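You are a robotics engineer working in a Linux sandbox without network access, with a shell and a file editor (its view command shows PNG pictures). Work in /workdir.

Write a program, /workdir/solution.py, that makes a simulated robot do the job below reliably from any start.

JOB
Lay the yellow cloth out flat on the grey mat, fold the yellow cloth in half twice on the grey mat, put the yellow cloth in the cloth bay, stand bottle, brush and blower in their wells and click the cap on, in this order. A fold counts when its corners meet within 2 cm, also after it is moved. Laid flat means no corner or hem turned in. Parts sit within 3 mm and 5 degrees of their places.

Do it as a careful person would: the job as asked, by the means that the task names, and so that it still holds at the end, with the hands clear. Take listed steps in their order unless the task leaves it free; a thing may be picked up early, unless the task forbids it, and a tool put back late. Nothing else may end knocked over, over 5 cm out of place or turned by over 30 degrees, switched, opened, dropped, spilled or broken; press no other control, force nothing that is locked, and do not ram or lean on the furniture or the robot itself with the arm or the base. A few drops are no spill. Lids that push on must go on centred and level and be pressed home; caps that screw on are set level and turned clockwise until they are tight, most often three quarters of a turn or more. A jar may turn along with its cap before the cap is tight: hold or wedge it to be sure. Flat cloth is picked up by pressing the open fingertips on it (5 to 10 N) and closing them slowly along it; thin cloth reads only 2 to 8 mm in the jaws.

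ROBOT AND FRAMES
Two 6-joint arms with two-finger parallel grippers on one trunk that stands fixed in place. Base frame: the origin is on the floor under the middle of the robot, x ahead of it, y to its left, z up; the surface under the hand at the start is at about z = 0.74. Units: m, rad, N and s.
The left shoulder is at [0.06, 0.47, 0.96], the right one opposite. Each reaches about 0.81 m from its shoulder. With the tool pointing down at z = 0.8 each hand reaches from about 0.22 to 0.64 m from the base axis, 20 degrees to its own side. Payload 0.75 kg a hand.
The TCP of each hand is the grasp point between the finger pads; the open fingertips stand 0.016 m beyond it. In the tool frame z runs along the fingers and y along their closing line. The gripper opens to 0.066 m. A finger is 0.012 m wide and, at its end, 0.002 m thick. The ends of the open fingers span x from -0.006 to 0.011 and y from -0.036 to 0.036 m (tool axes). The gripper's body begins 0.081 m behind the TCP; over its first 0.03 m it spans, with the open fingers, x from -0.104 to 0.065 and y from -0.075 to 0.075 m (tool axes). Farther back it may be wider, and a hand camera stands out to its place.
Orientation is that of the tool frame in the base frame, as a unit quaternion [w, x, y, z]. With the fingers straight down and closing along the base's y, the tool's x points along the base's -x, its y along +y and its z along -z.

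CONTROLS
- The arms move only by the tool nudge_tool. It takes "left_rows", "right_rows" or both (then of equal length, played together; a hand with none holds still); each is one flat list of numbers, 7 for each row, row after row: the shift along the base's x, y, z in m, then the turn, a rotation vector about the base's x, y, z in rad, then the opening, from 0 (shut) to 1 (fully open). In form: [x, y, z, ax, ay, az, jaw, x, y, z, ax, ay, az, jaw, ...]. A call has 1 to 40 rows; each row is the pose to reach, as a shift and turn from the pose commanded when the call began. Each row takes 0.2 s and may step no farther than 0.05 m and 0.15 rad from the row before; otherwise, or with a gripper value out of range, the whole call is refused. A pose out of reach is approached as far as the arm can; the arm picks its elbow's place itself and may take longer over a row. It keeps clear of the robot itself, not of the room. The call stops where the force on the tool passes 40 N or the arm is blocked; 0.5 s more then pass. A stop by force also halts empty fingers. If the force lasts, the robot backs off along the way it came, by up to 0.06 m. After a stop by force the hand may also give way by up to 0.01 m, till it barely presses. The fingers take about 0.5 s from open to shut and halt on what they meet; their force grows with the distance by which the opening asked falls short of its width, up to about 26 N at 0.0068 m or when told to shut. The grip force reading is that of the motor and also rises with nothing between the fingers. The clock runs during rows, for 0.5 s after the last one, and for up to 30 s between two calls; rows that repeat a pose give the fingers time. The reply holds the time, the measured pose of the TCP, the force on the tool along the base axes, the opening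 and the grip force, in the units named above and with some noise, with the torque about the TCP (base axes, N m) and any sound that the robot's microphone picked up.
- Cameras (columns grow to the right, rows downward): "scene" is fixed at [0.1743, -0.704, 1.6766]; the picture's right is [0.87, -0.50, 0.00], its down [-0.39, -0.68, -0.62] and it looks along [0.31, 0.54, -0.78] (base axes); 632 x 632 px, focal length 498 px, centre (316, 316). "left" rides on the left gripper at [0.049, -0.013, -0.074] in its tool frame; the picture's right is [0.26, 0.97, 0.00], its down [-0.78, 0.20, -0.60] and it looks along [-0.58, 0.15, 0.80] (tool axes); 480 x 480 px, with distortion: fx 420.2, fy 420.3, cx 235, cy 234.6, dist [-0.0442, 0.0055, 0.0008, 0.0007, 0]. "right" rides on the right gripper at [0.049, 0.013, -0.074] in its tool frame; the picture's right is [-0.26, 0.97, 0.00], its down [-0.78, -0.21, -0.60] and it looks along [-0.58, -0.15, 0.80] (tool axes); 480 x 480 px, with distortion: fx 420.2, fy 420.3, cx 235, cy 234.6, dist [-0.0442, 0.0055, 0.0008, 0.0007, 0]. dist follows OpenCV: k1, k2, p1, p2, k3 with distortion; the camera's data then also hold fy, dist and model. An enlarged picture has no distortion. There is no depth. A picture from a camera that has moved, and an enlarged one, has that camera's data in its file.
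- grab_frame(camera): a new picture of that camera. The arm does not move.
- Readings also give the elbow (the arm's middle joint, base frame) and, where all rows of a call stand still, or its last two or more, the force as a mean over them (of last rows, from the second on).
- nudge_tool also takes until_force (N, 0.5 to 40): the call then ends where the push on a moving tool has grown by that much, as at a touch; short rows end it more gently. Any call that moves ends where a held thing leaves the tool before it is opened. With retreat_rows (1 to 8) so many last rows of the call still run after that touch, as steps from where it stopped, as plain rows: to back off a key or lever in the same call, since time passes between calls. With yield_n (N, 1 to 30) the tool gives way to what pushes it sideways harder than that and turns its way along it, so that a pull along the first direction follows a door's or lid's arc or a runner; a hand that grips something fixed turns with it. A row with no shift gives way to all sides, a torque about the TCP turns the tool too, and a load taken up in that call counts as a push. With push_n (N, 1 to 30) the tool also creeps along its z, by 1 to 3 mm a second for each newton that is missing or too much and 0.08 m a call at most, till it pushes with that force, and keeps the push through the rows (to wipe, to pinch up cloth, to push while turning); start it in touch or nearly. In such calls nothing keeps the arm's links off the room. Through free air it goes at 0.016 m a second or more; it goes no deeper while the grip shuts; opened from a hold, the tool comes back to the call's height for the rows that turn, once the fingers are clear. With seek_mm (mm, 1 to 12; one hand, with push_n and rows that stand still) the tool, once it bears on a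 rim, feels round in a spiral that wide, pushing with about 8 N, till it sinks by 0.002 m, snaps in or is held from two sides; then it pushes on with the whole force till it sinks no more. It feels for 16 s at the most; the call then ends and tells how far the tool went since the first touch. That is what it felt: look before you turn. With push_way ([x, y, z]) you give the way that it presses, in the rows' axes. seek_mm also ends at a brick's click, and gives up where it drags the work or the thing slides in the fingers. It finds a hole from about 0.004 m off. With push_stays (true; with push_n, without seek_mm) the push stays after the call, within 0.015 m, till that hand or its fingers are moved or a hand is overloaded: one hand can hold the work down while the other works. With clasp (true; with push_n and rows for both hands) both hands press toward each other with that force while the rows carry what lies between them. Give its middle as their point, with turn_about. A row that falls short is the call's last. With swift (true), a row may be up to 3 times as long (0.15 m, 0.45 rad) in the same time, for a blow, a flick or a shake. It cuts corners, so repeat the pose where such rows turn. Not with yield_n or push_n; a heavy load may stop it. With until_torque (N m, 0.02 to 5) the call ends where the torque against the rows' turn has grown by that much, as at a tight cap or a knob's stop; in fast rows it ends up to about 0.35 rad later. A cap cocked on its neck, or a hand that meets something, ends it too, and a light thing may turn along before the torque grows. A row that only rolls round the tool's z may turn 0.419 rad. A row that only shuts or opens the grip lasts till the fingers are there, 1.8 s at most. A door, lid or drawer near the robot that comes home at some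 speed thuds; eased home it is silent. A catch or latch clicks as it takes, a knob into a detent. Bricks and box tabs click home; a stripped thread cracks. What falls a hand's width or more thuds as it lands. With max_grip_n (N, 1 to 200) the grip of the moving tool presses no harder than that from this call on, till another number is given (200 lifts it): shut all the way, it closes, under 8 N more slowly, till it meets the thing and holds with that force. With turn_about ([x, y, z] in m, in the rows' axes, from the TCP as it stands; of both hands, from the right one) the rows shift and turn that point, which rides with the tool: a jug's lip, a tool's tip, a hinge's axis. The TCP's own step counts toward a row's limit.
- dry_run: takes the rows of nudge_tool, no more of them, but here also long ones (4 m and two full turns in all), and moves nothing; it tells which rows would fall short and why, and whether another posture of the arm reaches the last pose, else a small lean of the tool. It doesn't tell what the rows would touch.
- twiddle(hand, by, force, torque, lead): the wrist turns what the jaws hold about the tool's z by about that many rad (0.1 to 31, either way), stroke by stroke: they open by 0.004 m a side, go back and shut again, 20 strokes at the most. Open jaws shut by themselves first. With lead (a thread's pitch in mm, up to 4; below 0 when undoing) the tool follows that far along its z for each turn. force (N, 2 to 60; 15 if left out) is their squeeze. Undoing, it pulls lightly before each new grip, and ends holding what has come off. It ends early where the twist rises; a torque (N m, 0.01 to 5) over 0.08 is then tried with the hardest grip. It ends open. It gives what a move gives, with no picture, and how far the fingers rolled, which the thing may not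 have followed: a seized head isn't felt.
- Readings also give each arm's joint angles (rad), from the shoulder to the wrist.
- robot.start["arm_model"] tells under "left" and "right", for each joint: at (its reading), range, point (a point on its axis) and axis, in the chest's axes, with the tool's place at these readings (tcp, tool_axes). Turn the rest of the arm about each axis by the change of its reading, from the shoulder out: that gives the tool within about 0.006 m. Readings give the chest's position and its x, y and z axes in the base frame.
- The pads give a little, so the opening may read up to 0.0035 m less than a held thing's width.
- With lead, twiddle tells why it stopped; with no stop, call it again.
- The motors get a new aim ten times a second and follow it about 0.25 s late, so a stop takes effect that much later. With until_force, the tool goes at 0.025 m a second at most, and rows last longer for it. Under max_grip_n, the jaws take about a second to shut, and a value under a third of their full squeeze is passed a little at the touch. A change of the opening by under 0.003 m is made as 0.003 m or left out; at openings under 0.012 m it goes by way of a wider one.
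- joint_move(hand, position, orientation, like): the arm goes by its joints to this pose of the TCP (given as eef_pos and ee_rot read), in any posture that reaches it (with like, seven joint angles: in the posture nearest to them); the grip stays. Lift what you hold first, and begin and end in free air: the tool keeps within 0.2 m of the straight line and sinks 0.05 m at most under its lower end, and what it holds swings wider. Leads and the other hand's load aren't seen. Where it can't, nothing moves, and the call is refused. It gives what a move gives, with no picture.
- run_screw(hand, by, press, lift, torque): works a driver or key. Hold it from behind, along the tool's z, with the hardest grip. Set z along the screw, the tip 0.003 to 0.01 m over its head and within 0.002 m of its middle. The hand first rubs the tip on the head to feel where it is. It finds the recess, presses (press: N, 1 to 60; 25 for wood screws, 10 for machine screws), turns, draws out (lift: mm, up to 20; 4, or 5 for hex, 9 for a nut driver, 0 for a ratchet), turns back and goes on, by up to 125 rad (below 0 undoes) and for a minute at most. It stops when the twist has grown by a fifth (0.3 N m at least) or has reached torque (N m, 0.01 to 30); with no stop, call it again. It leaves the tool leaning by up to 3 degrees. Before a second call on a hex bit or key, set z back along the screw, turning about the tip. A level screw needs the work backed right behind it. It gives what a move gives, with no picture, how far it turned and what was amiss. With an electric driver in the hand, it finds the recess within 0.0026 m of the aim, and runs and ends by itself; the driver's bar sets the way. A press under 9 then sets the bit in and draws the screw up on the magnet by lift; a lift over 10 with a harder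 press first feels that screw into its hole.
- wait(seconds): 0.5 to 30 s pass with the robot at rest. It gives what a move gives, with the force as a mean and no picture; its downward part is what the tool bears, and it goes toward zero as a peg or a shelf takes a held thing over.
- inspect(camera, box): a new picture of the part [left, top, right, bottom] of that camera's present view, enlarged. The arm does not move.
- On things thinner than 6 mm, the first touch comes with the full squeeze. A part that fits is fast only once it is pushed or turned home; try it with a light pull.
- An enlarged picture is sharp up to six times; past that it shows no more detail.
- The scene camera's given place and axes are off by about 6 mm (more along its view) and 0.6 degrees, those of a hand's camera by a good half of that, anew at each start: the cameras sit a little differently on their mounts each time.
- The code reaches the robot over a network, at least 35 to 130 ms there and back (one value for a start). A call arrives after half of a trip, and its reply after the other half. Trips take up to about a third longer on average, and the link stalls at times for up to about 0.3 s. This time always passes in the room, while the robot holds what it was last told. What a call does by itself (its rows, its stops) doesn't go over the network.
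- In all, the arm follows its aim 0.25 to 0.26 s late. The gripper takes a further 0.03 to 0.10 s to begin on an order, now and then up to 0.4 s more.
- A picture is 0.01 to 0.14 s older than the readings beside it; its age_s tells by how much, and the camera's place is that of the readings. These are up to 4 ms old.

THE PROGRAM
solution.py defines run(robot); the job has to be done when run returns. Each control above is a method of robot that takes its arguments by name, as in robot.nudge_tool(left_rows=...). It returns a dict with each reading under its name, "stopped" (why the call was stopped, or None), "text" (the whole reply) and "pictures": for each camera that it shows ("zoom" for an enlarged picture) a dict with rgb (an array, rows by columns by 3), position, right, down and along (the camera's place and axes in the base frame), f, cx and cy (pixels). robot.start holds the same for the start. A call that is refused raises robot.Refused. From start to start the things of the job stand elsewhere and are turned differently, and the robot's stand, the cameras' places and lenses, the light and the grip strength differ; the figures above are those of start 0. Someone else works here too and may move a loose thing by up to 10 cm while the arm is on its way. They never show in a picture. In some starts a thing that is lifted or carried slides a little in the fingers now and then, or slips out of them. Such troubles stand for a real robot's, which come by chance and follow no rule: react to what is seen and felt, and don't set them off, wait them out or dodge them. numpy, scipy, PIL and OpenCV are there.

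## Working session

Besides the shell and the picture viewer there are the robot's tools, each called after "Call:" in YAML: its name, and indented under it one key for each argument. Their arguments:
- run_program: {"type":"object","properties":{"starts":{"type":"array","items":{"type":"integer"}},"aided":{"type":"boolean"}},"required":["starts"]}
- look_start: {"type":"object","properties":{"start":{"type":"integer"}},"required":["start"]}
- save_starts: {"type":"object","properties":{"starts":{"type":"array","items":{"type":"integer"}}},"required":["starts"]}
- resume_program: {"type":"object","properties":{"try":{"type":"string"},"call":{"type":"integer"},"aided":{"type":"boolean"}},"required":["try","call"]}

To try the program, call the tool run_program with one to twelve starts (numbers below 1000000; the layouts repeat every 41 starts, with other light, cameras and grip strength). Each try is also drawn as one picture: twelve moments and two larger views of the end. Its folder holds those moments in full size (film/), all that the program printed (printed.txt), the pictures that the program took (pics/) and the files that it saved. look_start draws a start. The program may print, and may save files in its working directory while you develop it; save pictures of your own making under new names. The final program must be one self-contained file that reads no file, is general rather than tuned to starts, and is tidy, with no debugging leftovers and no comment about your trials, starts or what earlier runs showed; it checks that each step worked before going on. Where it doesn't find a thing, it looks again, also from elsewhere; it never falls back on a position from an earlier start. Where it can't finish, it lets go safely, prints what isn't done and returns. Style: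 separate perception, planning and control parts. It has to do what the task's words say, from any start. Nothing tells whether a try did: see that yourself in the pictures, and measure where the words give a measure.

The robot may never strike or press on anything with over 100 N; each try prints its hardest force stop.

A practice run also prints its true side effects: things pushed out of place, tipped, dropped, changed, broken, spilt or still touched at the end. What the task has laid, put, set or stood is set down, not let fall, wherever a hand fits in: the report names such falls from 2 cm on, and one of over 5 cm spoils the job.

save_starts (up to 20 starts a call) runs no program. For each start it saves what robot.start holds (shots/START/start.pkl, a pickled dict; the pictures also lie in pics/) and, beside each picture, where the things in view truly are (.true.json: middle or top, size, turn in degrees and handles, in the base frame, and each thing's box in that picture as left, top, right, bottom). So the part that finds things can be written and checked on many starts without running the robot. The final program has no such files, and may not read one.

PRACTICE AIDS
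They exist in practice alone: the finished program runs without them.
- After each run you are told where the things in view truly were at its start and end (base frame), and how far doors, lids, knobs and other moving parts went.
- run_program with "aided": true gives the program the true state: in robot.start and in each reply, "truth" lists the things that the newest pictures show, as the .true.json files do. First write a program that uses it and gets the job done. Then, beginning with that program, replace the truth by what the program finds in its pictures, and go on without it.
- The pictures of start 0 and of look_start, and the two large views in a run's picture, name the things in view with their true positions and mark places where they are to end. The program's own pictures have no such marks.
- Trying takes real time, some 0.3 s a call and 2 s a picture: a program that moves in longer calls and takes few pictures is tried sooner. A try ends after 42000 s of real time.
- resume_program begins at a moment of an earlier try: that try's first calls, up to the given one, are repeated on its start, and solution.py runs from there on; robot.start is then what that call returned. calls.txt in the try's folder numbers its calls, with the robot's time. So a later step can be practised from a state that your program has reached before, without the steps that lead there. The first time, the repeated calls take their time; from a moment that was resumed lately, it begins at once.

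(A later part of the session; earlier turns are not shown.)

```bash
cd /workdir; cat src/n_cloth.py
```

```text
# ======================================================================================================
# Control: the cloth
# ======================================================================================================
class Tidying:
    """What has been tried on the cloth since it was last laid."""

    def __init__(self):
        self.draws, self.unskews, self.swept, self.drawn_near = 0, 0, set(), False
        self.way, self.trailed = 1, {}  # of the last draw: its way, and what the faulty corners at its trailing end lacked
        self.laid_skew = None


class ClothWork:
    """Spreads, folds and stows the cloth."""

    def __init__(self, rig):
        self.rig, self.room, self.calibration = rig, rig.room, rig.calibration
        self.middle = self.calibration.mat([0.0, 0.3, TABLE])  # where the cloth is looked for first
        self.worn, self.opposite = [], False  # where corners were last let go, and whether they were opposite ones
        self.turned = False  # whether the last lay turned the cloth over, which leaves the held hem folded on top
        self.tried = Tidying()
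        self.trust_corners = False  # whether the cloth has already been laid anew for a corner that looked blunt
        self.missed = LEVEL  # where a close look last failed to show a tip
        self.views = []  # each hand's last picture for an outline
        self.held = {}  # by hand: the bearing that the held tip points to, from the bearing that the hand faces

    # ------------------------------------------------------------------------------------------ looking
    def outline(self, hands=HANDS, distance=0.46, z=TABLE + 0.002):
        """The cloth's outline, from as many pictures as it takes to see all round it."""
        rig, views = self.rig, []
        elsewhere = [self.calibration.mat([x, y, TABLE]) for x, y in ((0, 0), (0, 0.35), (0, -0.3), (0, 0.6), (0.25, 0.35))]
        targets = {hand: self.middle - 0.03 * unit(at_height(self.middle - SHOULDER[hand], 0)) for hand in hands}
        for tries in range(8):
            views += rig.sight(targets, distance, swing=0.4 * (tries % 3 - 1) * (tries > 1))
            outline = Outline(views, self.calibration, z)
            if not outline.found and not elsewhere:
                break
            wanted = [elsewhere.pop(0)] if not outline.found else [
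                gap for gap in outline.gaps() if all(norm(gap - rig.tip(hand)) > 0.12 for hand in self.held)]
            if outline.found:
                self.middle, self.views = outline.centre, list({view.camera: view for view in views}.values())
                if not wanted or tries >= 3:
                    return outline
            targets = {min(hands, key=lambda hand: norm(point - SHOULDER[hand])): point for point in wanted[::-1]}
        raise Failed("the cloth is not to be seen")

    def close_look(self, hand, z=TABLE + 0.004):
        return Outline([self.rig.look(hand)], self.calibration, z)

    def blunt_corners(self, square):
        """The places of the corners that enlarged pictures show cut short."""
        rig, places, self.angles = self.rig, [], []
        views = self.views + [rig.look("scene")]
        for place in (0, 16, 32, 48):
            corner, angles = square.rim[place], {}
            if square.lack[place] > 0.02 or place in self.tried.swept and square.lack[place] < 0.0065:
                continue
            for view in views:
                if top_view(view, circle(*corner[:2], 0.012, TABLE, 6), self.calibration.arm)[1].all():
                    angle = Outline([rig.magnify(view, corner)], self.calibration, detail=corner).bluntness(corner)
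                    self.angles.append((place, view.camera, angle))
                    angles.update({} if angle is None else {view.camera: angle})
            if angles and (min(angles.values()) > 2.16 or angles.get("scene", 0) > 2.27):
                places.append(place)
        return places

    # ------------------------------------------------------------------------------------------ holding
    def holds(self):
        return {hand: Hold.of(hand, self.rig.tool(hand)) for hand in self.held}

    def grips(self, hand):
        return 0.0006 < self.rig.opening[hand] < 0.012

    def approach(self, holds, jaws=None):
        """Bring the hands over their holds, open unless `jaws` says otherwise; an idle hand gets out of the way."""
        goals = {hand: self.rig.arm(hand).joints(hover_over(hold)) for hand, hold in holds.items()}
        goals.update({hand: resting_joints(self.room, hand) for hand in HANDS if hand not in holds and hand not in self.held})
        self.rig.travel(goals, hold=1, jaws=jaws or {hand: 1.0 for hand in holds})

    def touch(self, holds, jaws, push):
        """From the hover, set the fingertips down and press."""
        rig = self.rig
        rig.glide({hand: [hold.pose.shifted(0.016 * UP)] for hand, hold in holds.items()}, 0.08, jaws=jaws)
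        rig.settle({hand: hold.pose.shifted(0.013 * UP) for hand, hold in holds.items()}, 0.002, 2)
        rig.glide({hand: [hold.pose.shifted(0.002 * UP)] for hand, hold in holds.items()}, 0.05)
        rig.grip(jaws, 3, push_n=push, push_way=[0, 0, -1])

    def pinch(self, holds, jaws, push=6.0, rows=4):
        """Press the fingertips down and close them over so many rows."""
        rig = self.rig
        self.touch(holds, jaws, push)
        for _ in range(2):
            closing = {hand: [(1e-4 * (k % 2) * UP, LEVEL, max(0, rig.jaw[hand] * (1 - (k + 1) / rows))) for k in range(rows + 2)]
                       for hand in holds}
            if not rig.send(closing):
                break
        self.held.update({hand: 0.0 for hand in holds})

    def slide_jaws(self, stays, jaw, rows, still=1, rise=0.0, lean=0.0, **options):
        """Open or shut the jaws while one finger keeps its place: the one on the side `stays`, by hand.

        Meanwhile that finger rises by `rise`, and the hand leans towards it by `lean`."""
        rig, tracks, jaws = self.rig, {}, {}
        times = np.minimum(1, np.arange(1, rows + still + 1) / rows)
        for hand, way in stays.items():
            start, first = Hold.of(hand, rig.tool(hand)), max(rig.jaw[hand], rig.opening[hand] / JAW_SPAN)
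            side = np.sign(start.pose.r[:, 1] @ way)
            pivot = start.tip + side * max(first * JAW_SPAN, 0.003) / 2 * start.pose.r[:, 1]
            tracks[hand], jaws[hand] = [], first + times * (jaw - first)
            for t, opening in zip(times, jaws[hand] * JAW_SPAN):
                hold = start.at(start.tip, start.lean + lean * t ** 2 * way)
                hold = hold.at(pivot + t ** 2 * rise * UP - side * max(opening, 0.003) / 2 * hold.pose.r[:, 1])
                tracks[hand].append(rig.arm(hand).joints(hold.pose, rig.joints[hand]))
            if any(q is None for q in tracks[hand]):
                return rig.grip({hand: jaw for hand in stays}, rows, **options)
        return rig.play({hand: np.array(track) for hand, track in tracks.items()}, jaws, **options)

    def pinch_tips(self, tips, turn=0.0):
        """Pinch tips of the cloth, after a close look at each; a pinch that comes up empty is tried wider."""
        rig = self.rig
        joints = rig.joints if self.held else None
        plans = {hand: plan_tip_pinch(self.room, hand, tip, turn, joints) for hand, tip in tips.items()}
        if None in plans.values():
            raise Failed("a corner is out of reach")
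        holds = {hand: plan[0] for hand, plan in plans.items()}
        self.approach(holds)
        for hand, tip in tips.items():
            close = Outline([rig.look(hand)], self.calibration)
            near = [other for other in (close.tips if close.found else []) if norm(other.point - tip.point) < 0.025]
            if near:
                shift = min(near, key=lambda other: norm(other.point - tip.point) - 0.01 * other.score).point - tip.point
                moved = holds[hand].at(holds[hand].tip + shift)
                holds[hand] = moved if rig.arm(hand).joints(moved.pose) is not None else holds[hand]
            elif (not close.found or norm(close.points - tip.point).min() > 0.035) and norm(tip.point - self.missed) > 0.02:
                self.missed = tip.point
                raise Failed("the corner is no longer there")
        self.pinch(holds, {hand: tip.opening / JAW_SPAN for hand, tip in tips.items()})
        again = {hand: hold.at(hold.tip - 0.011 * tips[hand].out) for hand, hold in holds.items() if not self.grips(hand)}
        if again:
            rig.withdraw(again, 0.02)
            self.pinch(again, {hand: tips[hand].opening / JAW_SPAN + 0.12 for hand in again}, 8.0)
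        if not all(self.grips(hand) for hand in holds):
            raise Failed("a pinch came up empty")
        self.held.update({hand: bearing(tip.out) - holds[hand].facing for hand, tip in tips.items()})

    def carry(self, stages, speed=0.14):
        """Move the holding hands through stages; fails if the cloth leaves one of them."""
        rig = self.rig
        poses = plan_carry(self.room, rig.joints, stages)
        for _ in range(3):
            stopped = rig.glide(poses, speed)
            if not all(self.grips(hand) for hand in poses):
                raise Failed("the cloth slipped out")
            if not stopped:
                return
            reached = np.sum([[rig.tool(hand).gap(pose)[0] for pose in way] for hand, way in poses.items()], 0).argmin()
            poses = {hand: way[min(reached + 1, len(way) - 1):] for hand, way in poses.items()}
        raise Failed("the hands were stopped: " + stopped)

    def lay(self, ends, way, length, travel, trail, fullness=1.6, speed=0.11):
        """Lift the cloth clear, and lay it along `way` until the hands are at `ends`."""
        for less in np.arange(0, 0.12, 0.015):
            stages = lay_stages(ends, way, length, travel - less, trail, fullness)
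            if can_hold(self.room, stages[0]):
                break
        rising = blend(self.holds(), stages[0], 0.15)
        self.carry([{hand: hold.at(at_height(hold.tip, stages[0][hand].tip[2])) for hand, hold in rising.items()}, stages[0]])
        self.rig.wait(0.8)
        self.carry(stages[1:], speed)

    def release(self, jaw, away=None):
        """Open the holding hands, each moving `away` meanwhile, and draw them back along their fingers."""
        rig, hands = self.rig, list(self.held)
        self.held = {}
        if away:
            rig.shift({hand: [away[hand]] for hand in hands}, 0.03, {hand: jaw for hand in hands})
        else:
            rig.grip({hand: jaw for hand in hands}, 2)
        rig.withdraw(hands)

    def put_down(self):
        """After a failure: lower what is still held to the table, and let go."""
        empty = {hand: self.held.pop(hand) for hand in list(self.held) if not self.grips(hand)}
        if empty:
            self.rig.grip({hand: 0.5 for hand in empty})
            self.rig.withdraw(empty)
        if len(self.held) == 1:
            self.rig.rest(*(hand for hand in HANDS if hand not in self.held))
        holds = self.holds()
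        if holds:
            middle = np.mean([hold.tip for hold in holds.values()], 0)
            height = middle[2] - TABLE
            goal = np.array([self.calibration.mat.p[0] - 0.08, 0.0 if len(holds) == 2 else -0.1 * SIDE[next(iter(holds))], 0.0])
            shift = at_height(goal - middle, 0) * min(1.0, height / 0.1) if height > 0.03 else LEVEL
            self.carry([{hand: hold.at(at_height(hold.tip + shift, TABLE + 0.012)) for hand, hold in holds.items()}])
            self.worn = [self.rig.tip(hand) for hand in holds]
            self.release(0.6)

    # ---------------------------------------------------------------------------------------- spreading
    def span(self):
        return norm(self.rig.tip("left") - self.rig.tip("right"))

    def corner_holds(self, middle, way, span, height):
        """Holds for two corners that lead the cloth along `way`, each hand turned as its corner would have it."""
        holds = {}
        for hand, hold in self.holds().items():
            tip = at_height(middle - SIDE[hand] * span / 2 * LEFTWARD, TABLE + height)
            facing = hold.facing + wrap(bearing(way - SIDE[hand] * LEFTWARD) - hold.facing - self.held[hand])
            home = bearing(tip - SHOULDER[hand])
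            holds[hand] = Hold(tip, np.clip(facing, home - 2.2, home + 2.2))
        return holds

    def take_from_heap(self, outline):
        """Draw the likeliest corner out to the right, and take the end of the hem that trails from it as well."""
        rig, mat = self.rig, self.calibration.mat
        hand, tip = first_corner(self.room, outline, self.worn)
        self.pinch_tips({hand: tip})
        place = np.array([mat.p[0] - 0.07, -0.03, TABLE])
        if hand == "left":
            self.drag("left", place + 0.012 * UP, 0.1)
            self.release(0.6)
            self.middle = place + 0.12 * LEFTWARD
            self.pinch_tips({"right": self.outline(["left"], 0.4).tip_near(place - 0.02 * LEFTWARD)})
        for hang in (True,) if self.worn else (False, True):
            self.drag("right", place - (0.17 if hang else 0.07) * LEFTWARD + 0.07 * UP, 0.07, 0.5 * LEFTWARD, hang)
            self.middle = at_height(rig.tip("right") + 0.17 * LEFTWARD, TABLE)
            outline = self.outline(["left"], 0.42)
            tip = second_corner(self.room, outline, rig.tip("right"), rig.joints, hang)
            if tip is not None:
                self.pinch_tips({"left": tip})
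                return outline
        raise Failed("no second corner is in reach")

    def drag(self, hand, goal, lift, lean=LEVEL, hang=False):
        """Lift a held tip and draw it to the goal, where it points to the right. With `hang`, the cloth first hangs from it."""
        hold = self.holds()[hand]
        home = bearing(goal - SHOULDER[hand])
        end = Hold(goal, np.clip(hold.facing + wrap(-np.pi / 2 - hold.facing - self.held[hand]), home - 1.9, home + 1.9), lean)
        if hang:
            self.lay({hand: end}, -LEFTWARD, 0.29, 0.36, 0.0, speed=0.16)
        else:
            ways = [hold.towards(end, t) for t in (0.25, 0.7)]
            self.carry([{hand: way.at(at_height(way.tip, TABLE + lift))} for way in ways] + [{hand: end}])

    def stretch(self, middle, way):
        """Draw the two held corners apart until the cloth between them is taut. Gives their distance."""
        self.carry([self.corner_holds(middle, way, max(0.2, min(self.span(), 0.27)), 0.1)])
        for _ in range(10):
            before = self.span()
            self.rig.grip({"left": 0.0}, 10, push_n=3, push_way=[0, 1, 0])
            if not all(self.grips(hand) for hand in HANDS):
                raise Failed("the cloth slipped out")
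            if self.span() < before + 0.006 or self.span() > 0.35:
                break
        return self.span()

    def spread_once(self, outline, square):
        """Take two corners, let the cloth hang from them, and lay it down again, with each face up in turn.
< truncated lines 259-339 >
...    self.stroke(plan_drag(self.room, outline, square, middle))
        self.worn, self.middle = [point + middle - square.pose.p for point in self.worn], middle

    def on_mat(self, points):
        return np.abs(self.calibration.mat.inv()(points)[:, :2]).max() < MAT_HALF + 0.003

    def draw_over(self, outline, square, faults):
        """Draw the cloth so that its worst fault trails, or else the way that there is room for."""
        tried = self.tried
        worst = square.rim[max(faults, key=lambda place: square.lack[place])] if faults and tried.draws else LEVEL
        goals = {way: draw_goal(self.room, square, way, 0.01 + 2 * square.lack.max()) for way in (1, -1)}
        way = 1 if worst[0] < square.pose.p[0] else -1
        tried.way = way if way * (goals[way] - square.pose.p)[0] > 0.012 else -way
        tried.draws += 1
        self.draw(outline, square, goals[tried.way])
        tried.trailed = {place: square.lack[place] for place in ((0, 48) if tried.way > 0 else (16, 32)) if place in faults}

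    def tidy(self, outline, square):
        """The next step with cloth that lies about square. Gives whether it needs none."""
        tried, lack = self.tried, square.lack
        faults = square.faults(0.008 + 0.0007 * tried.draws)
        if self.turned:  # the corners that are to be held next must be open
            ears = [place for place in faults if place % 16 == 0 and 0.012 < lack[place] < 0.035 and square.support > 0.55
                    and all(norm(square.rim[place] - point) > 0.09 for point in self.worn)]
            self.sweep_corners(square, ears) or self.spread_once(outline, square)
            return False
        hopeless = tried.drawn_near or square.support < 0.42 or max(lack[8], lack[40]) > 0.025
        ears = [place for place in faults if place % 16 == 0 and lack[place] < 0.04 and (place in tried.trailed or tried.draws >= 2)]
        if not hopeless and self.sweep_corners(square, ears):
            return False
        blunt = [] if hopeless or self.trust_corners or square.support < 0.6 or faults and not tried.draws else self.blunt_corners(square)
        stuck = any(lack[place] > max(0.0125, 0.8 * before) for place, before in tried.trailed.items())
        if hopeless or stuck or blunt and tried.draws >= 2 or faults and lack.max() > (0.07, 0.05, 0.035, 0.02, 0)[min(tried.draws, 4)]:
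            self.trust_corners |= bool(blunt) and not faults
            self.spread_once(outline, square)
            return False
        tried.laid_skew = square.skew if tried.laid_skew is None else tried.laid_skew
        skew = square.skew + np.clip(0.8 * tried.laid_skew, -0.0175, 0.0175)  # some of the skew comes back in folding
        if faults or blunt or (not tried.draws and lack.max() > 0.006) or (tried.draws < 6 and not self.on_mat(outline.points)):
            self.draw_over(outline, square, faults + blunt)
        elif abs(skew) > 0.016 and tried.unskews < 2:
            tried.unskews += 1
            self.stroke(plan_unskew(self.room, outline, square, skew + 0.019 * np.sign(skew)))
        else:
            return True
        return False

    def spread(self, deadline):
        """Lay the cloth and tidy it, again and again, until it is flat on the mat. Gives its outline."""
        self.tried, self.trust_corners = Tidying(), False
        while self.rig.clock < deadline:
            outline = self.outline()
            trusted = -unit(np.mean(self.worn, 0) - outline.centre) if self.worn and not self.tried.draws else self.tried.way * AHEAD
            square = Square(outline, trusted) if outline.area > 0.62 * CLOTH_SIDE ** 2 else None
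            try:
                if square is None or square.support < 0.3:
                    self.spread_once(outline, None)
                elif self.tidy(outline, square):
                    return outline
            except Failed as trouble:
                print("spreading:", trouble)
                self.put_down()
        raise Failed("the cloth does not lie flat")

    # ------------------------------------------------------------------------------------------ folding
    def fold_first(self, outline):
        """Pinch the cloth at the middles of its left and right edges, lift it, turn it, and lay both halves down together.

        The strip then points at the robot, with its fold on the right."""
        sheet = Sheet(outline)
        near_right, far_right, far_left, near_left = sheet.corners
        edges = {"left": (near_left + far_left) / 2, "right": (near_right + far_right) / 2}
        drift = {"left": -0.002, "right": 0.0055}  # of a pinch, ahead
        points = {hand: edge + SIDE[hand] * 0.011 * sheet.across - drift[hand] * sheet.ahead for hand, edge in edges.items()}
        holds = plan_fold_pinches(self.room, points, np.pi / 2)
        self.approach(holds)
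        offsets = [self.close_look(hand).offset(edge, -SIDE[hand] * sheet.across) for hand, edge in edges.items()]
        if any(offset is None or abs(offset) > 0.008 for offset in offsets):
            raise Failed("the cloth is no longer there")
        self.pinch(holds, {hand: 0.55 for hand in HANDS})
        self.rig.shift({hand: [0.012 * UP] for hand in HANDS}, 0.02)
        if not all(self.grips(hand) for hand in holds):
            raise Failed("a pinch came up empty")
        crease, turn = strip_place(self.room), wrap(np.pi - bearing(points["left"] - points["right"]))
        ends = {hand: Hold(crease + SIDE[hand] * (self.span() / 2 + 0.001) * AHEAD + 0.008 * UP, hold.facing + turn)
                for hand, hold in holds.items()}
        self.lay(ends, -LEFTWARD, 0.142, 0.175, 0.45, 1.0)
        self.release(0.2, {hand: -0.004 * LEFTWARD for hand in HANDS})
        self.middle = crease + 0.065 * LEFTWARD

    def scoop(self, hand, scoop, skim):
        """From the hover, feel for the mat, skim over it in under the edge, and shut the upper finger on the cloth."""
        rig, floor = self.rig, 0.0
        rig.glide({hand: [scoop.pose(-0.016, 0.012)]}, 0.08)
        for _ in range(2):
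            aim = floor - 0.003
            rig.glide({hand: [scoop.pose(-0.016, aim)]}, 0.04)
            floor = rig.tip(hand)[2] - scoop.pose(0, 0)(TIP)[2]
            if floor > aim + 0.0015:
                break
        for depth in (-0.013, scoop.depth / 2, scoop.depth):
            rig.glide({hand: [scoop.pose(depth, floor + skim + 0.25 * max(0, depth - 0.008))]}, 0.03)
        if self.slide_jaws({hand: -scoop.inward}, 0.0, 4, still=2, rise=0.003):
            rig.grip({hand: 0.0}, 2)
        self.held[hand] = 0.0

    def clamp(self, hand, scoop, thinnest, thickest):
        """Scoop, each time skimming lower, until the jaws read a thickness between these."""
        rig = self.rig
        for skim in (0.001, -0.001, -0.002):
            if hand in self.held:
                self.slip_out(hand, scoop, 0.0)
                rig.glide({hand: [scoop.hover]}, 0.06, jaws={hand: scoop.opening / JAW_SPAN})
            self.scoop(hand, scoop, skim)
            if thinnest < rig.opening[hand] < thickest:
                break

    def clamp_corner(self, strip):
        """Clamp both layers of the strip's open near corner with the left hand. Gives the scoop.

        They lie too flat for that, so the right hand first gathers them into an arch."""
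        rig, way, across, corner = self.rig, strip.ahead, strip.across, strip.corners[3]
        spare = np.clip(2 * (strip.sides[3] - STRIP_WIDTH), 0, 0.012)  # how far one layer may lie short of the other
        for look in (True, False):
            scoop = plan_scoop(self.room, "left", corner + 0.029 * way, -across, way, 0.03 + spare, 0.014 + spare)
            helper = Hold(scoop.edge - (0.027 + scoop.depth) * across, bearing(across), 0.45 * across)
            if look:
                rig.travel({"left": rig.arm("left").joints(scoop.hover), "right": rig.arm("right").joints(hover_over(helper))},
                           hold=1, jaws={"left": scoop.opening / JAW_SPAN, "right": 1.0})
                corner = self.close_look("right").corner(corner, -way, across)
                if corner is None:
                    raise Failed("the cloth is no longer there")
        self.touch({"right": helper}, {"right": 0.76}, 6.0)
        rig.grip({"right": 0.545}, 3)
        self.clamp("left", scoop, 0.0018, 0.0055)
        rig.shift({"right": [0.006 * UP]}, 0.03)
        rig.grip({"right": 1.0})
        rig.withdraw(["right"])
        if not self.grips("left"):
            raise Failed("a clamp came up empty")
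        return scoop

    def fold_second(self, outline):
        """Turn the strip's near end over on to its far end, with a clamp on each side."""
        rig, strip = self.rig, Sheet(outline)
        way, across = strip.ahead, strip.across
        left = self.clamp_corner(strip)
        right = Scoop(strip.corners[0] + 0.024 * way, across, way, 0.036, 0.03, slant=0.0)
        self.pinch_edge("right", right.edge, across, right.opening / JAW_SPAN)
        rig.glide({"left": [rig.tool("left").shifted(0.008 * UP + 0.004 * across)],
                   "right": [plan_lean_over(self.room, "right", rig.tip("right") + 0.012 * UP - 0.008 * across, right)]}, 0.06)
        overhang = 0.024 * way + (0.01 + left.depth / 2) * across  # of the held corners beyond the left fingertips, in the end
        corner = strip.corners[2] - 0.004 * way
        back, flips = plan_flips(self.room, rig.joints, {"left": left, "right": right}, corner - overhang)
        if back:
            rig.shift({hand: [-back * way] for hand in HANDS}, 0.05)
        rig.glide({hand: poses[:-2] for hand, poses in flips.items()}, 0.1)
        self.meet_corner({hand: poses[-2:] for hand, poses in flips.items()}, corner - back * way, strip)
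        if not all(self.grips(hand) for hand in HANDS):
            raise Failed("the cloth slipped out")
        self.let_out(left, right)
        self.middle = strip.centre + CLOTH_SIDE / 4 * way

    def meet_corner(self, ways, expected, strip):
        """Come down along these poses, shifted by as much as the strip's far corner is seen to have moved."""
        rig = self.rig
        seen = far_corner(rig.look("left"), expected, strip.ahead, strip.across)
        moved = LEVEL if seen is None else at_height(seen - expected, 0)
        for by in np.linspace(moved * min(1.0, 0.02 / (norm(moved) + 1e-9)), LEVEL, 4):
            shifted = {hand: [pose.shifted(by) for pose in way] for hand, way in ways.items()}
            if all(straight_path(rig.arm(hand), rig.joints[hand], way) is not None for hand, way in shifted.items()):
                break
        rig.glide(shifted, 0.06, hold=1)

    def let_out(self, left, right):
        """Let the folded side go first, then the corners."""
        self.slip_out("right", right, 0.022)
        self.slip_out("left", left, 0.004)
        self.rig.shift({hand: [0.028 * UP + share * left.inward for share in (0, -0.01, -0.02)] for hand in HANDS}, 0.06)
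        self.rig.withdraw(HANDS, 0.03)

    def slip_out(self, hand, scoop, rise):
        """Open a clamp a little, and draw it out sideways."""
        del self.held[hand]
        self.slide_jaws({hand: -scoop.inward}, 0.25, 3)
        self.rig.shift({hand: [rise * UP - (scoop.depth + 0.016) * unit(at_height(self.rig.tool(hand).r[:, 2], 0))]}, 0.04)

    def pinch_edge(self, hand, edge, inward, jaw):
        """Press one fingertip on the cloth and keep it there, while the other pushes the edge against it."""
        rig = self.rig
        for push in (6.0, 5.0, 7.0):
            self.approach({hand: plan_edge_pinch(self.room, hand, edge, inward, jaw * JAW_SPAN)})
            offset = self.close_look(hand, z=TABLE + 0.008).offset(edge, -inward, 0.012)
            if offset is None:
                raise Failed("the cloth is no longer there")
            self.touch({hand: plan_edge_pinch(self.room, hand, edge - offset * inward, inward, jaw * JAW_SPAN)}, {hand: jaw}, push)
            self.slide_jaws({hand: inward}, 0.0, 7, still=2, lean=0.2)
            if self.grips(hand):
                self.held[hand] = 0.0
                return
            rig.shift({hand: [0.006 * UP]}, 0.03, {hand: max(0.3, rig.opening[hand] / JAW_SPAN)})
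            rig.withdraw([hand], 0.04)
        raise Failed("a pinch came up empty")

    # ------------------------------------------------------------------------------------------ stowing
    def clamp_square(self, square):
        """Clamp all layers of the folded cloth at its closed corner, while the left hand holds it down if it can."""
        rig, corner, inward = self.rig, square.corners[0], unit(square.ahead + square.across)
        points = [corner + across * square.across + ahead * square.ahead for ahead in (0.075, 0.05, 0.025) for across in (0.11, 0.13)]
        pin = plan_pin(self.room, "left", points, -0.3 * square.across)
        aside = rig.arm("left").joints(hover_over(pin)) if pin else resting_joints(self.room, "left")
        for look in (True, False):
            scoop = plan_scoop(self.room, "right", corner, inward, np.cross(inward, UP), 0.048, 0.034)
            if look:
                rig.travel({"right": rig.arm("right").joints(scoop.hover), "left": aside},
                           hold=1, jaws={"right": scoop.opening / JAW_SPAN, "left": 0.0})
                seen = self.close_look("right").corner(corner, -square.ahead, -square.across)
                if seen is None:
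                    raise Failed("the cloth is no longer there")
                corner = (corner + seen) / 2 if norm(seen - corner) < 0.012 else seen
        if pin:
            self.touch({"left": pin}, {"left": 0.0}, 5.0)
        self.clamp("right", scoop, 0.0028, 0.011)
        if pin:
            rig.withdraw(["left"], 0.08)
        if not self.grips("right"):
            raise Failed("a clamp came up empty")

    def stow(self, outline):
        """Take the folded cloth by its closed corner, and draw it over the case's wall into the bay."""
        self.clamp_square(Sheet(outline))
        self.carry(stow_stages(self.room, self.holds()["right"]), 0.08)
        self.release(0.35, {"right": 0.004 * UP - 0.006 * unit(self.holds()["right"].lean)})
        self.middle = self.room.case([0, 0, TABLE])

    def shake_out(self, outline, corner, jaw=0.6):
        """Lift badly folded cloth by its top layer near an open corner, so that it falls open, and lay it down."""
        hold = plan_shake(self.room, Sheet(outline), corner)
        self.approach({"right": hold})
        self.pinch({"right": hold}, {"right": jaw})
        if not self.grips("right"):
            raise Failed("a pinch came up empty")
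        place = cloth_place(self.room, -1)
        self.drag("right", at_height(place - 0.06 * LEFTWARD, TABLE + 0.012), 0.0, hang=True)
        self.worn, self.opposite, self.turned = [self.rig.tip("right")], False, False
        self.release(0.6)
        self.middle = place + 0.05 * LEFTWARD
```

```bash
cd /workdir; cat src/l_plan_cloth.py
```

```text
# ======================================================================================================
# Planning: holding and laying the cloth
# ======================================================================================================
LEANS = np.array([LEVEL] + [size * heading(k * np.pi / 6) for size in np.arange(0.08, 1.15, 0.08) for k in range(12)])


class Hold:
    """Where the fingertips are, the bearing that the hand faces, and the level vector that its fingers lean to."""

    def __init__(self, tip, facing, lean=LEVEL):
        self.tip, self.facing, self.lean = np.asarray(tip, float), facing, lean
        turn = rot_exp(np.cross(lean, UP)) @ tool_turn(facing)
        self.pose = Pose(self.tip - turn @ TIP, turn)

    @staticmethod
    def of(hand, pose):
        level = at_height(pose.r[:, 2], 0)
        lean = unit(level) * np.arctan2(norm(level), -pose.r[2, 2])
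        home = bearing(pose.p - SHOULDER[hand])
        facing = bearing(-rot_exp(np.cross(UP, lean)) @ pose.r[:, 0])
        return Hold(pose(TIP), home + wrap(facing - home), lean)

    def at(self, tip, lean=None):
        return Hold(tip, self.facing, self.lean if lean is None else lean)

    def towards(self, other, t):
        return Hold(*(a + t * (b - a) for a, b in zip((self.tip, self.facing, self.lean), (other.tip, other.facing, other.lean))))


def plan_pinch(room, hand, point, facing, slop=0.0, turn=0.0, joints=None, both_ways=True):
    """A hold with both fingertips level at the point, and its cost; None if there is none.

    The hand faces `facing` or its opposite within `slop`, and must be able to turn by `turn` afterwards."""
    home, options = bearing(point - SHOULDER[hand]), []
    for flip in (0, np.pi) if both_ways else (0,):
        for off in 0.15 * np.arange(-int(slop / 0.15), int(slop / 0.15) + 1):
            roll = wrap(facing + flip + off - home)
            twist = 0.12 * (abs(roll) + abs(roll + turn)) + 2 * max(0, abs(roll) - 2.2, abs(roll + turn) - 2.2)
            options += [(2 * abs(off) + abs(tilt) + twist, home + roll, tilt) for tilt in np.arange(-0.6, 0.85, 0.1)]
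    for cost, facing, tilt in sorted(options):
        hold = Hold(point, facing, tilt * heading(facing))
        if all(room.admits(hand, pose, 0.045, 0.008, joints) is not None for pose in (hold.pose, hover_over(hold))):
            return hold, cost
    return None


def hover_over(hold):
    return hold.pose.shifted(-0.05 * hold.pose.r[:, 2])


def plan_tip_pinch(room, hand, tip, turn=0.0, joints=None):
    """Pinch a tip from its two sides: a ridge that runs out to a corner does not curl it."""
    return plan_pinch(room, hand, tip.point - tip.depth * tip.out, bearing(tip.out), 0.95, turn, joints)


def plan_fold_pinches(room, points, turn, flips=(0, np.pi)):
    """Holds at two points that close across the line between them, leaned apart as far as the arms need."""
    inward = {hand: SIDE[hand] * unit(points["left"] - points["right"]) for hand in HANDS}
    options = {hand: [] for hand in HANDS}
    for hand, point in points.items():
        home = bearing(point - SHOULDER[hand])
        for roll in (wrap(bearing(inward[hand]) + flip - home) for flip in flips):
            twist = 0.12 * (abs(roll) + abs(roll + turn)) + 2 * max(0, abs(roll) - 2.4, abs(roll + turn) - 2.2)
            for lean in np.arange(-0.2, 0.95, 0.1):
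                hold = Hold(point, home + roll, lean * inward[hand])
                ends = [room.admits(hand, pose, 0.04, 0.008) for pose in (hold.pose, hover_over(hold))]
                if all(q is not None for q in ends):
                    options[hand].append((twist + (2 if hand == "left" else 1) * (abs(lean) + lean ** 2), hold, ends[0]))
    for left, right in sorted(product(*options.values()), key=lambda pair: pair[0][0] + pair[1][0]):
        if room.arms_apart({"left": left[2], "right": right[2]}) >= ARM_GAP + 0.015:
            return {"left": left[1], "right": right[1]}
    raise Failed("the cloth is out of reach")


def clear_hold(room, hand, hold, last=LEVEL, joints=None):
    """The hold, leaned no more than reach and clearance need; with the added lean and the joint readings."""
    for extra in LEANS[np.argsort(norm(LEANS) + 0.5 * norm(LEANS - last))]:
        leaned = hold.at(hold.tip, hold.lean + extra)
        q = room.admits(hand, leaned.pose, 0.022, 0.008, joints)
        if q is not None:
            return leaned, extra, q
    raise Failed(f"the {hand} hand cannot hold the cloth there")


def blend(first, last, t):
    """Holds on the way between two stages; two hands swing round their middle."""
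    holds = {hand: first[hand].towards(hold, t) for hand, hold in last.items()}
    if len(holds) == 1:
        return holds
    a, b, now = (at_height(stage["left"].tip - stage["right"].tip, 0) for stage in (first, last, holds))
    line = heading(bearing(a) + t * wrap(bearing(b) - bearing(a))) * ((1 - t) * norm(a) + t * norm(b))
    return {hand: hold.at(hold.tip - SIDE[hand] * (line - now) / 2) for hand, hold in holds.items()}


def plan_carry(room, joints, stages):
    """Poses that take the hands from their joint readings through stages of holds."""
    last = {hand: Hold.of(hand, room.calibration.arm[hand].tool(joints[hand])) for hand in stages[0]}
    poses, extras = {hand: [] for hand in last}, {hand: LEVEL for hand in last}
    for stage in stages:
        steps = 1 + int(max(max(norm(hold.tip - last[hand].tip) / 0.04, abs(hold.facing - last[hand].facing) / 0.25)
                            for hand, hold in stage.items()))
        for t in np.arange(1, steps + 1) / steps:
            holds = blend(last, stage, t)
            middle = np.mean([hold.tip for hold in holds.values()], 0)
            for apart in np.arange(0, 0.9, 0.12):
                found = {hand: clear_hold(room, hand, hold.at(hold.tip, hold.lean + apart * unit(at_height(middle - hold.tip, 0))),
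                                          extras[hand], joints if len(holds) == 1 else None) for hand, hold in holds.items()}
                if len(holds) == 1 or room.arms_apart({hand: found[hand][2] for hand in HANDS}) >= ARM_GAP:
                    break
            for hand, (hold, extras[hand], _) in found.items():
                poses[hand].append(hold.pose)
        last = stage
    return poses


def lay_stages(ends, way, length, travel, trail, fullness=1.6):
    """Stages that lay cloth, hanging `length` below the fingertips, along `way` and keep it taut meanwhile.

    Towards the end the fingers lean back at the cloth by `trail`."""
    angles = np.linspace(0, np.pi / 2, 9)
    curve = [(0.0, 1 + 0.03 / length)] + [(0.06 + 0.94 * np.sin(a) ** (2 / fullness), abs(np.cos(a)) ** (2 / fullness)) for a in angles]
    return [{hand: end.at(end.tip - travel * (1 - along) * way + high * length * UP, end.lean - trail * max(0, 1 - high) * way)
             for hand, end in ends.items()} for along, high in curve]


def can_hold(room, holds):
    try:
        return all(clear_hold(room, hand, hold) for hand, hold in holds.items())
    except Failed:
        return False


def edge_turn(tips):
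    """The turn that brings the edge between the hands' tips across the robot."""
    return wrap(np.pi / 2 - bearing(tips["left"].point - tips["right"].point))


def freshness(tip, worn, turned=False):
    """Corners that were just held are pleated, or folded if the cloth was turned over, and better left to hang."""
    return 1.0 if all(norm(tip.point - point) > 0.06 for point in worn) else 0.3 if turned else 0.75 if tip.square else 0.45


def edge_candidates(outline, worn, turned):
    """Pairs of tips, each with how likely they end one edge of the cloth and are good to hold."""
    pairs = []
    for a, b in permutations(outline.tips, 2):
        edge, span = outline.between(a, b), norm(b.point - a.point)
        if (0.23 if outline.area < 0.45 * CLOTH_SIDE ** 2 else 0.17) < span < 0.345 and len(edge) * outline.CELL < 1.5 * span:
            bulge = np.abs((edge - a.point) @ np.cross(unit(b.point - a.point), UP)).max()
            ends = np.prod([tip.score * (1 + 0.3 * tip.square) * freshness(tip, worn, turned) for tip in (a, b)])
            pairs.append((ends * np.clip((span - 0.05) / 0.24, 0, 1) * np.exp(-(bulge / 0.055) ** 2), a, b))
    return [pair for pair in pairs if pair[0] > 0.07]


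def first_corner(room, outline, worn):
    """The hand and the tip to draw a heap out by. Of an untouched heap, the tip that sticks out most at its near side."""
    options = []
    for tip, hand in product(outline.tips, HANDS):
        plan = plan_tip_pinch(room, hand, tip)
        if plan and worn:
            options.append((tip.score * freshness(tip, worn) * np.exp(-0.3 * plan[1]) * (1.3 if hand == "right" else 1), hand, tip))
        elif plan:
            sticks_out = (tip.point - outline.centre) @ heading(2.8)
            options.append((np.sqrt(tip.score) * np.exp(sticks_out / 0.04) * (1.3 if hand == "left" else 1), hand, tip))
    if not options:
        raise Failed("no corner of the cloth is in reach")
    return max(options, key=lambda option: option[0])[1:]


def second_corner(room, outline, held, joints, hung):
    """The tip for the left hand, while the right holds cloth that trails from it; or None.

    The end of the near hem is preferred. Once the cloth has hung, its farthest point is a corner for certain."""
    held, options = at_height(held, TABLE), []
    farthest = outline.tip_near(outline.points[norm(outline.points - held).argmax()])
    for tip in outline.tips + [farthest] if hung else [outline.tip_towards(heading(2.65))]:
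        apart = norm(tip.point - held)
        plan = apart > 0.13 and plan_tip_pinch(room, "left", tip, 0.0, joints)
        if plan:
            worth = np.sqrt(tip.score) * np.exp(-(max(0, apart - 0.27) / 0.06) ** 2) * np.interp((tip.point - held)[0], [0.04, 0.12], [1, 0.35])
            options.append(((max(worth, 0.55) if tip is farthest or not hung else worth) * np.exp(-0.3 * plan[1]), tip))
    return max((option for option in options if option[0] > 0.03), key=lambda option: option[0], default=(0, None))[1]


def apex_candidates(outline, ends):
    """With two opposite corners lying at `ends`: each of them with the point that lies farthest off their line."""
    offsets = (outline.points - ends[0]) @ np.cross(unit(ends[1] - ends[0]), UP)
    ends = [outline.tip_near(end) for end in ends]
    apexes = [outline.tip_near(outline.points[k]) for k in (offsets.argmin(), offsets.argmax()) if abs(offsets[k]) > 0.06]
    return [(abs(offsets[apex.index]) * (0.5 + apex.score) * (0.5 + end.score), apex, end)
            for apex in apexes for end in ends if 0.15 < norm(apex.point - end.point) < 0.345]


def leads_ahead(left, right, centre):
    """Whether the edge between two points is the cloth's far one, once it is turned across the robot."""
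    return np.cross(left - right, centre - right)[2] > 0


def choose_pair(room, candidates, centre):
    """The best of the pairs of tips that the hands can take, by hand; or None. A near edge gives the longer lays."""
    best = (0.0, None)
    for quality, a, b in sorted(candidates, key=lambda pair: -pair[0]):
        for tips in ({"left": a, "right": b}, {"left": b, "right": a}):
            turn = edge_turn(tips)
            worth = quality * (0.62 if leads_ahead(tips["left"].point, tips["right"].point, centre) else 1)
            if abs(turn) < 2.0 and worth > best[0]:
                plans = [plan_tip_pinch(room, hand, tip, turn) for hand, tip in tips.items()]
                if None not in plans and room.arms_apart({hand: room.calibration.arm[hand].joints(plan[0].pose)
                                                          for hand, plan in zip(tips, plans)}) > ARM_GAP:
                    value = worth * np.exp(-0.12 * (abs(turn) + plans[0][1] + plans[1][1]))
                    best = max(best, (value, tips), key=lambda option: option[0])
    return best[1]


def side_candidates(outline, square, worn, turned):
    """The ends of each side of a cloth that lies about square, with how good they are to hold."""
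    tips = [outline.tip_near(outline.points[norm(outline.points - corner).argmin()]) for corner in square.corners]
    worth = [np.exp(-norm(tip.point - corner) / 0.03 - min(lack, 0.025) / 0.03) * freshness(tip, worn, turned)
             for tip, corner, lack in zip(tips, square.corners, square.lack[::16])]
    return [(worth[k - 1] * worth[k], tips[k - 1], tips[k]) for k in range(4)]


def plan_stroke(room, hand, start, end, leaning=LEVEL):
    """Holds for the shut fingertips at both ends of a stroke, leaned about as asked; or None."""
    home = bearing(start - SHOULDER[hand])
    facing = home + wrap(bearing(end - start) + np.pi / 2 - home, np.pi)
    for lean in leaning + LEANS[norm(LEANS + leaning) < 0.9]:
        first, last = Hold(start, facing, lean), Hold(end, facing, lean)
        if all(room.admits(hand, pose, 0.0, 0.005) is not None for hold in (last, first) for pose in (hold.pose, hover_over(hold))):
            return first, last
    return None


def plan_pin(room, hand, points, leaning):
    """A hold for the shut fingertips to keep the cloth down with, at the first of the points in reach; or None."""
    strokes = (plan_stroke(room, hand, point, point + 1e-4 * LEFTWARD, leaning) for point in points)
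    return next((stroke[0] for stroke in strokes if stroke), None)


def stroke_start(outline, square, corner):
    """Where a fingertip has a firm hold on the cloth beside a corner."""
    return outline.points[norm(outline.points - square.corners[corner]).argmin()] - 0.028 * square.outward(16 * corner)


def plan_drag(room, outline, square, middle):
    """Strokes beside the two leading corners that draw the cloth ahead or back, until it lies squared up at `middle`."""
    mat, way, strokes = room.calibration.mat, np.sign((middle - square.pose.p)[0]), {}
    for hand, corner in zip(HANDS, (2, 1) if way > 0 else (3, 0)):
        start = stroke_start(outline, square, corner)
        end = middle + mat.r @ ([way * CLOTH_SIDE / 2, -SIDE[hand] * (CLOTH_SIDE / 2 + 0.001), 0] + square.pose.r.T @ (start - square.corners[corner]))
        options = (plan_stroke(room, hand, start - inset * AHEAD, end - inset * AHEAD) for inset in way * np.arange(0, 0.06, 0.006))
        strokes[hand] = next((stroke for stroke in options if stroke), None)
    if None in strokes.values():
        raise Failed("the cloth's corners are out of reach")
    return strokes


def plan_sweep(room, square, place):
    """A hand and its holds, open along the diagonal, from behind a corner that is turned in to its tip; or None."""
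    corner, out = square.rim[place], square.outward(place)
    length = np.clip(2 * square.lack[place] + 0.016, 0.052, 0.1)
    for hand, inset in product(HANDS if corner[1] > square.pose.p[1] else HANDS[::-1], (0.03, 0.036)):
        plan = plan_pinch(room, hand, corner - inset * out, bearing(out) + np.pi / 2, 0.3)
        if plan:
            first = plan[0].at(plan[0].tip - length * out)
            if all(room.admits(hand, pose, 0.035, 0.008) is not None for pose in (first.pose, hover_over(first))):
                return hand, first, plan[0]
    return None


def plan_unskew(room, outline, square, skew):
    """Strokes that draw two opposite corners apart, so far as to take this much skew out of the cloth."""
    length, strokes = CLOTH_SIDE * abs(skew) / np.sqrt(8), {}
    for hand, corner in zip(HANDS, (3, 1) if skew > 0 else (2, 0)):
        start, out = stroke_start(outline, square, corner), square.outward(16 * corner)
        options = (plan_stroke(room, hand, start - inset * AHEAD, start + length * out - inset * AHEAD) for inset in np.arange(0, 0.08, 0.008))
        strokes[hand] = next((stroke for stroke in options if stroke), None)
    if None in strokes.values():
        raise Failed("the cloth's corners are out of reach")
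    return strokes


class Clamp:
    """A hand that comes from the side, for a grip on the cloth's two faces.

    The fingers lean by `lean` to the bearing `azimuth`; with `roll` at a quarter turn, one is over the other."""

    def __init__(self, tip, azimuth, lean, roll):
        self.tip, self.azimuth, self.lean, self.roll = tip, azimuth, lean, roll
        self.pose = Hold(tip, azimuth + roll, lean * heading(azimuth)).pose

    @staticmethod
    def of(hand, pose):
        hold = Hold.of(hand, pose)
        return Clamp(hold.tip, bearing(hold.lean), norm(hold.lean), wrap(hold.facing - bearing(hold.lean)))


class Scoop:
    """The way of a clamp's lower fingertip in under an edge, near the end of a strip that runs along `way`."""

    def __init__(self, edge, inward, way, opening, depth, lean=0.8, slant=0.15):
        self.edge, self.inward, self.way, self.opening, self.depth = edge, inward, way, opening, depth
        self.lean, self.slant, self.along = lean, slant, np.cos(slant) * inward - np.sin(slant) * way

    def pose(self, depth, height):
        """With the lower fingertip so far inside the edge, and so high over the table."""
        upper = np.cos(self.lean) * self.along + np.sin(self.lean) * UP
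        tip = at_height(self.edge + depth * self.inward, TABLE + height) + (self.opening / 2 + 0.002) * upper
        return Clamp(tip, bearing(self.along), self.lean, np.sign(np.cross(self.inward, self.way)[2]) * np.pi / 2).pose

    @property
    def hover(self):
        return self.pose(-0.025, 0.035)


def plan_scoop(room, hand, *place):
    """The scoop with the first lean and slant that the arm can make."""
    for slant, lean in product((0.15, 0.0, 0.3, -0.15, -0.3), (0.8, 0.7)):
        scoop = Scoop(*place, lean, slant)
        if all(room.admits(hand, pose, scoop.opening, 0.0) is not None
               for pose in (scoop.pose(-0.016, 0.003), scoop.pose(scoop.depth, 0.003), scoop.hover)):
            return scoop
    raise Failed("the cloth's edge is out of reach")


def plan_lean_over(room, hand, tip, scoop):
    """The pose of a clamp like that of a scoop, with its fingertips at a point; leaned as far as the arm can."""
    for lean, slant in product((0.8, 0.7, 0.6), (0.0, 0.15, -0.15, 0.3, -0.3)):
        pose = Clamp(tip, bearing(np.cos(slant) * scoop.inward - np.sin(slant) * scoop.way), lean,
                     np.sign(np.cross(scoop.inward, scoop.way)[2]) * np.pi / 2).pose
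        if room.admits(hand, pose, 0.004, 0.0) is not None:
            return pose
    raise Failed("the cloth's edge is out of reach")


def flip_poses(first, last, count=16):
    """Poses on a high arc from one clamp to another, rolling over on the way."""
    poses = []
    for t in np.arange(1, count + 1) / count:
        cosine, sine = np.cos(np.pi * t), abs(np.sin(np.pi * t))
        along, high = 0.5 - 0.5 * np.sign(cosine) * abs(cosine) ** 1.54, sine ** 1.54
        rolled = 0.5 + 0.5 * np.sign(2 * t - 1) * abs(2 * t - 1) ** 1.3
        poses.append(Clamp(first.tip + along * (last.tip - first.tip) + (0.5 * high * norm(last.tip - first.tip) + 0.006 * sine) * UP,
                           first.azimuth + along * wrap(last.azimuth - first.azimuth),
                           first.lean + t * (last.lean - first.lean) + 0.3 * high, first.roll + rolled * (last.roll - first.roll)).pose)
    return poses


def plan_flip(room, hand, q, tip, scoop):
    """Poses that take a clamp from the joint readings q to `tip` and turn it over, as fully as the arm can; or None."""
    arm = room.calibration.arm[hand]
    first = Clamp.of(hand, arm.tool(q))
    options = product(np.arange(-0.1, 0.75, 0.1), (0.75, 0.85, 0.95, 1.05), np.arange(0, 0.75, 0.1))
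    for slant, lean, short in sorted(options, key=lambda how: abs(how[0] - scoop.slant) + 0.5 * abs(how[1] - 0.85) + 0.8 * how[2]):
        last = Clamp(tip, bearing(np.cos(slant) * scoop.inward + np.sin(slant) * scoop.way), lean,
                     first.roll + np.sign(first.roll) * (np.pi - short))
        end = arm.joints(last.pose)
        if end is None or abs(end[5]) > 2.85 or arm.joints(last.pose.shifted(0.015 * unit(at_height(tip - SHOULDER[hand], 0)))) is None:
            continue
        if room.clearance(hand, end, 0.02) > 0.003:
            poses = flip_poses(first, last)
            path = straight_path(arm, q, poses)
            if path is not None and min(room.clearance(hand, step, 0.003) for step in path[::2]) > 0:
                return poses
    return None


def plan_flips(room, joints, scoops, goal):
    """Poses that turn both clamps over, the left one to a goal; and how far the strip must first be drawn back for that."""
    arms, way, across = room.calibration.arm, scoops["right"].way, scoops["right"].inward
    tools = {hand: arms[hand].tool(joints[hand]) for hand in HANDS}
    line = tools["right"](TIP) - tools["left"](TIP)
    tips = {"left": at_height(goal, TABLE + 0.014),
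            "right": at_height(goal + (line @ across + 0.002) * across - (line @ way) * way, TABLE + 0.022)}
    for back in np.arange(0, 0.04, 0.012):
        starts = {hand: arms[hand].joints(tools[hand].shifted(-back * way), joints[hand]) for hand in HANDS}
        flips = {hand: q is not None and plan_flip(room, hand, q, tips[hand] - back * way, scoops[hand]) for hand, q in starts.items()}
        if all(flips.values()):
            return back, flips
    raise Failed("the strip's far end is out of reach")


def plan_edge_pinch(room, hand, edge, inward, opening):
    """A hold with one fingertip on the table before a thick edge, and the other on top of the cloth."""
    home = bearing(edge - SHOULDER[hand])
    facing = home + wrap(bearing(inward) + np.pi / 2 - home, np.pi)
    for tilt in sorted(np.arange(-0.5, 0.7, 0.1), key=abs):
        hold = Hold(edge + (opening / 2 - 0.008) * inward + 0.003 * UP, facing, (0.02 + 0.006 / opening) * inward + tilt * heading(facing))
        if all(room.admits(hand, pose, opening, 0.005) is not None for pose in (hold.pose.shifted(0.03 * inward), hover_over(hold), hold.pose)):
            return hold
    raise Failed("the cloth's edge is out of reach")


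def room_ahead(room, ys, gap):
    """How far ahead cloth may come at these places across the robot, with a gap to the leaflet."""
    normal, foot = room.leaflet.r[:, 0], room.leaflet.p
    return min(foot[0] - (gap + (y - foot[1]) * normal[1]) / normal[0] for y in ys)


def cloth_place(room, way):
    """The farthest (way 1) or nearest (-1) place for the flat cloth's middle: on the mat, and where both hands reach."""
    mat = room.calibration.mat
    y = mat.p[1] + np.clip(0.3 * (-0.055 - mat.p[1]), -0.022, 0.022)
    reached = SHOULDER["left"][0] + np.sqrt(0.69 ** 2 - (SHOULDER["left"][1] - y - CLOTH_SIDE / 2 + 0.02) ** 2) + 0.03
    far = min(mat.p[0] + 0.03, max(mat.p[0] - 0.022, reached - CLOTH_SIDE / 2),
              room_ahead(room, y + CLOTH_SIDE / 2 * np.array([1, -1]), 0.018) - CLOTH_SIDE / 2)
    return np.array([max(far, mat.p[0] - 0.029) if way > 0 else mat.p[0] - 0.034, y, TABLE])


def near_place(room):
    """The place for the flat cloth's middle at which the hands reach all of its corners."""
    return np.array([max(room.calibration.mat.p[0] - 0.062, 0.392), -0.005, TABLE])


def lay_places(room, way, last):
    """Where the middle between the hands may end a lay along `way`, with the length of their way there; the best first.

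    Only a lay that may be the `last` needs to end on the mat."""
    mat = room.calibration.mat
    if way[0] < 0:
        y, x = cloth_place(room, -1)[1] if last else -0.02, max(mat.p[0] - 0.185, 0.258)
        return [(np.array([x, y, 0]), min(0.34, room_ahead(room, (y - 0.15, y + 0.15), 0.01) - x))]
    y = np.clip(-0.04, mat.p[1] - 0.03, mat.p[1] + 0.045)
    return [(np.array([x, y, 0]), x - 0.262) for x in min(0.605, room_ahead(room, (y - 0.15, y + 0.15), 0.04)) - np.arange(0, 0.08, 0.015)]


def draw_goal(room, square, way, length):
    """Where to draw the cloth to; for a draw of this length back towards the robot it may leave the mat."""
    goal = cloth_place(room, way)
    if way < 0:
        goal[0] = max(min(goal[0], square.pose.p[0] - length), goal[0] - 0.028, 0.392)
    return goal


def strip_place(room):
    """Where the middle of the first fold is to lie, for the strip to be on the mat and both its ends in reach."""
    mat = room.calibration.mat
    y = min(-0.125, mat.p[1] + 0.048)
    x = min(0.44, room_ahead(room, (y, y + CLOTH_SIDE / 2), 0.035) - CLOTH_SIDE / 2)
    return np.array([max(x, mat.p[0] - 0.04, 0.405), y, TABLE])


def plan_shake(room, sheet, corner):
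    """A hold for the right hand on top of folded cloth, as near to one of its corners as it can come."""
    inward = unit(sheet.centre - sheet.corners[corner])
    for inset in np.arange(0.035, 0.16, 0.01):
        point = sheet.corners[corner] + inset * inward
        in_bay = np.abs(room.case.inv()(point)[:2]).max() < BAY_HALF
        plan = plan_pinch(room, "right", at_height(point, (BAY_FLOOR if in_bay else TABLE) + 0.002), bearing(inward), 1.6)
        if plan:
            return plan[0]
    raise Failed("the cloth is out of reach")


def stow_stages(room, hold):
    """Stages that draw the folded cloth, closed corner first, over the case's wall and turn it square in the bay.

    Its closed edges meet the wall at a slant and ride up on it, and its open edges trail."""
    case = room.case
    start, passed = case.inv()(hold.tip), (max(room.leaflet.p[1] - LEAFLET_HALF, case.p[1] + BAY_HALF), hold.tip[1] + 0.1)
    far = np.clip(room_ahead(room, passed, 0.125) - case.p[0], 0.02, 0.055)
    way = [(0.45 * start[0] + 0.55 * far, 0.7 * start[1] + 0.042, -0.015, 1.3, 0.8), (far, 0.37 * start[1] + 0.088, -0.005, 1.7, 0.8),
           (far, 0.14, 0.012, 1.6, 0.75), (0.5 * far + 0.025, 0.06, 0.012, 1.5, 0.7), (0.012, 0.001, 0.008, 1.0, 0.6), (-0.051, -0.052, -0.012, 0.8, 0.4)]
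    yaw, roll = bearing(case.r[:, 0]), hold.facing - bearing(hold.lean)
    return [{"right": Hold(case([x, y, CASE_TOP + z]), yaw + azimuth + roll, lean * heading(yaw + azimuth))} for x, y, z, azimuth, lean in way]
```

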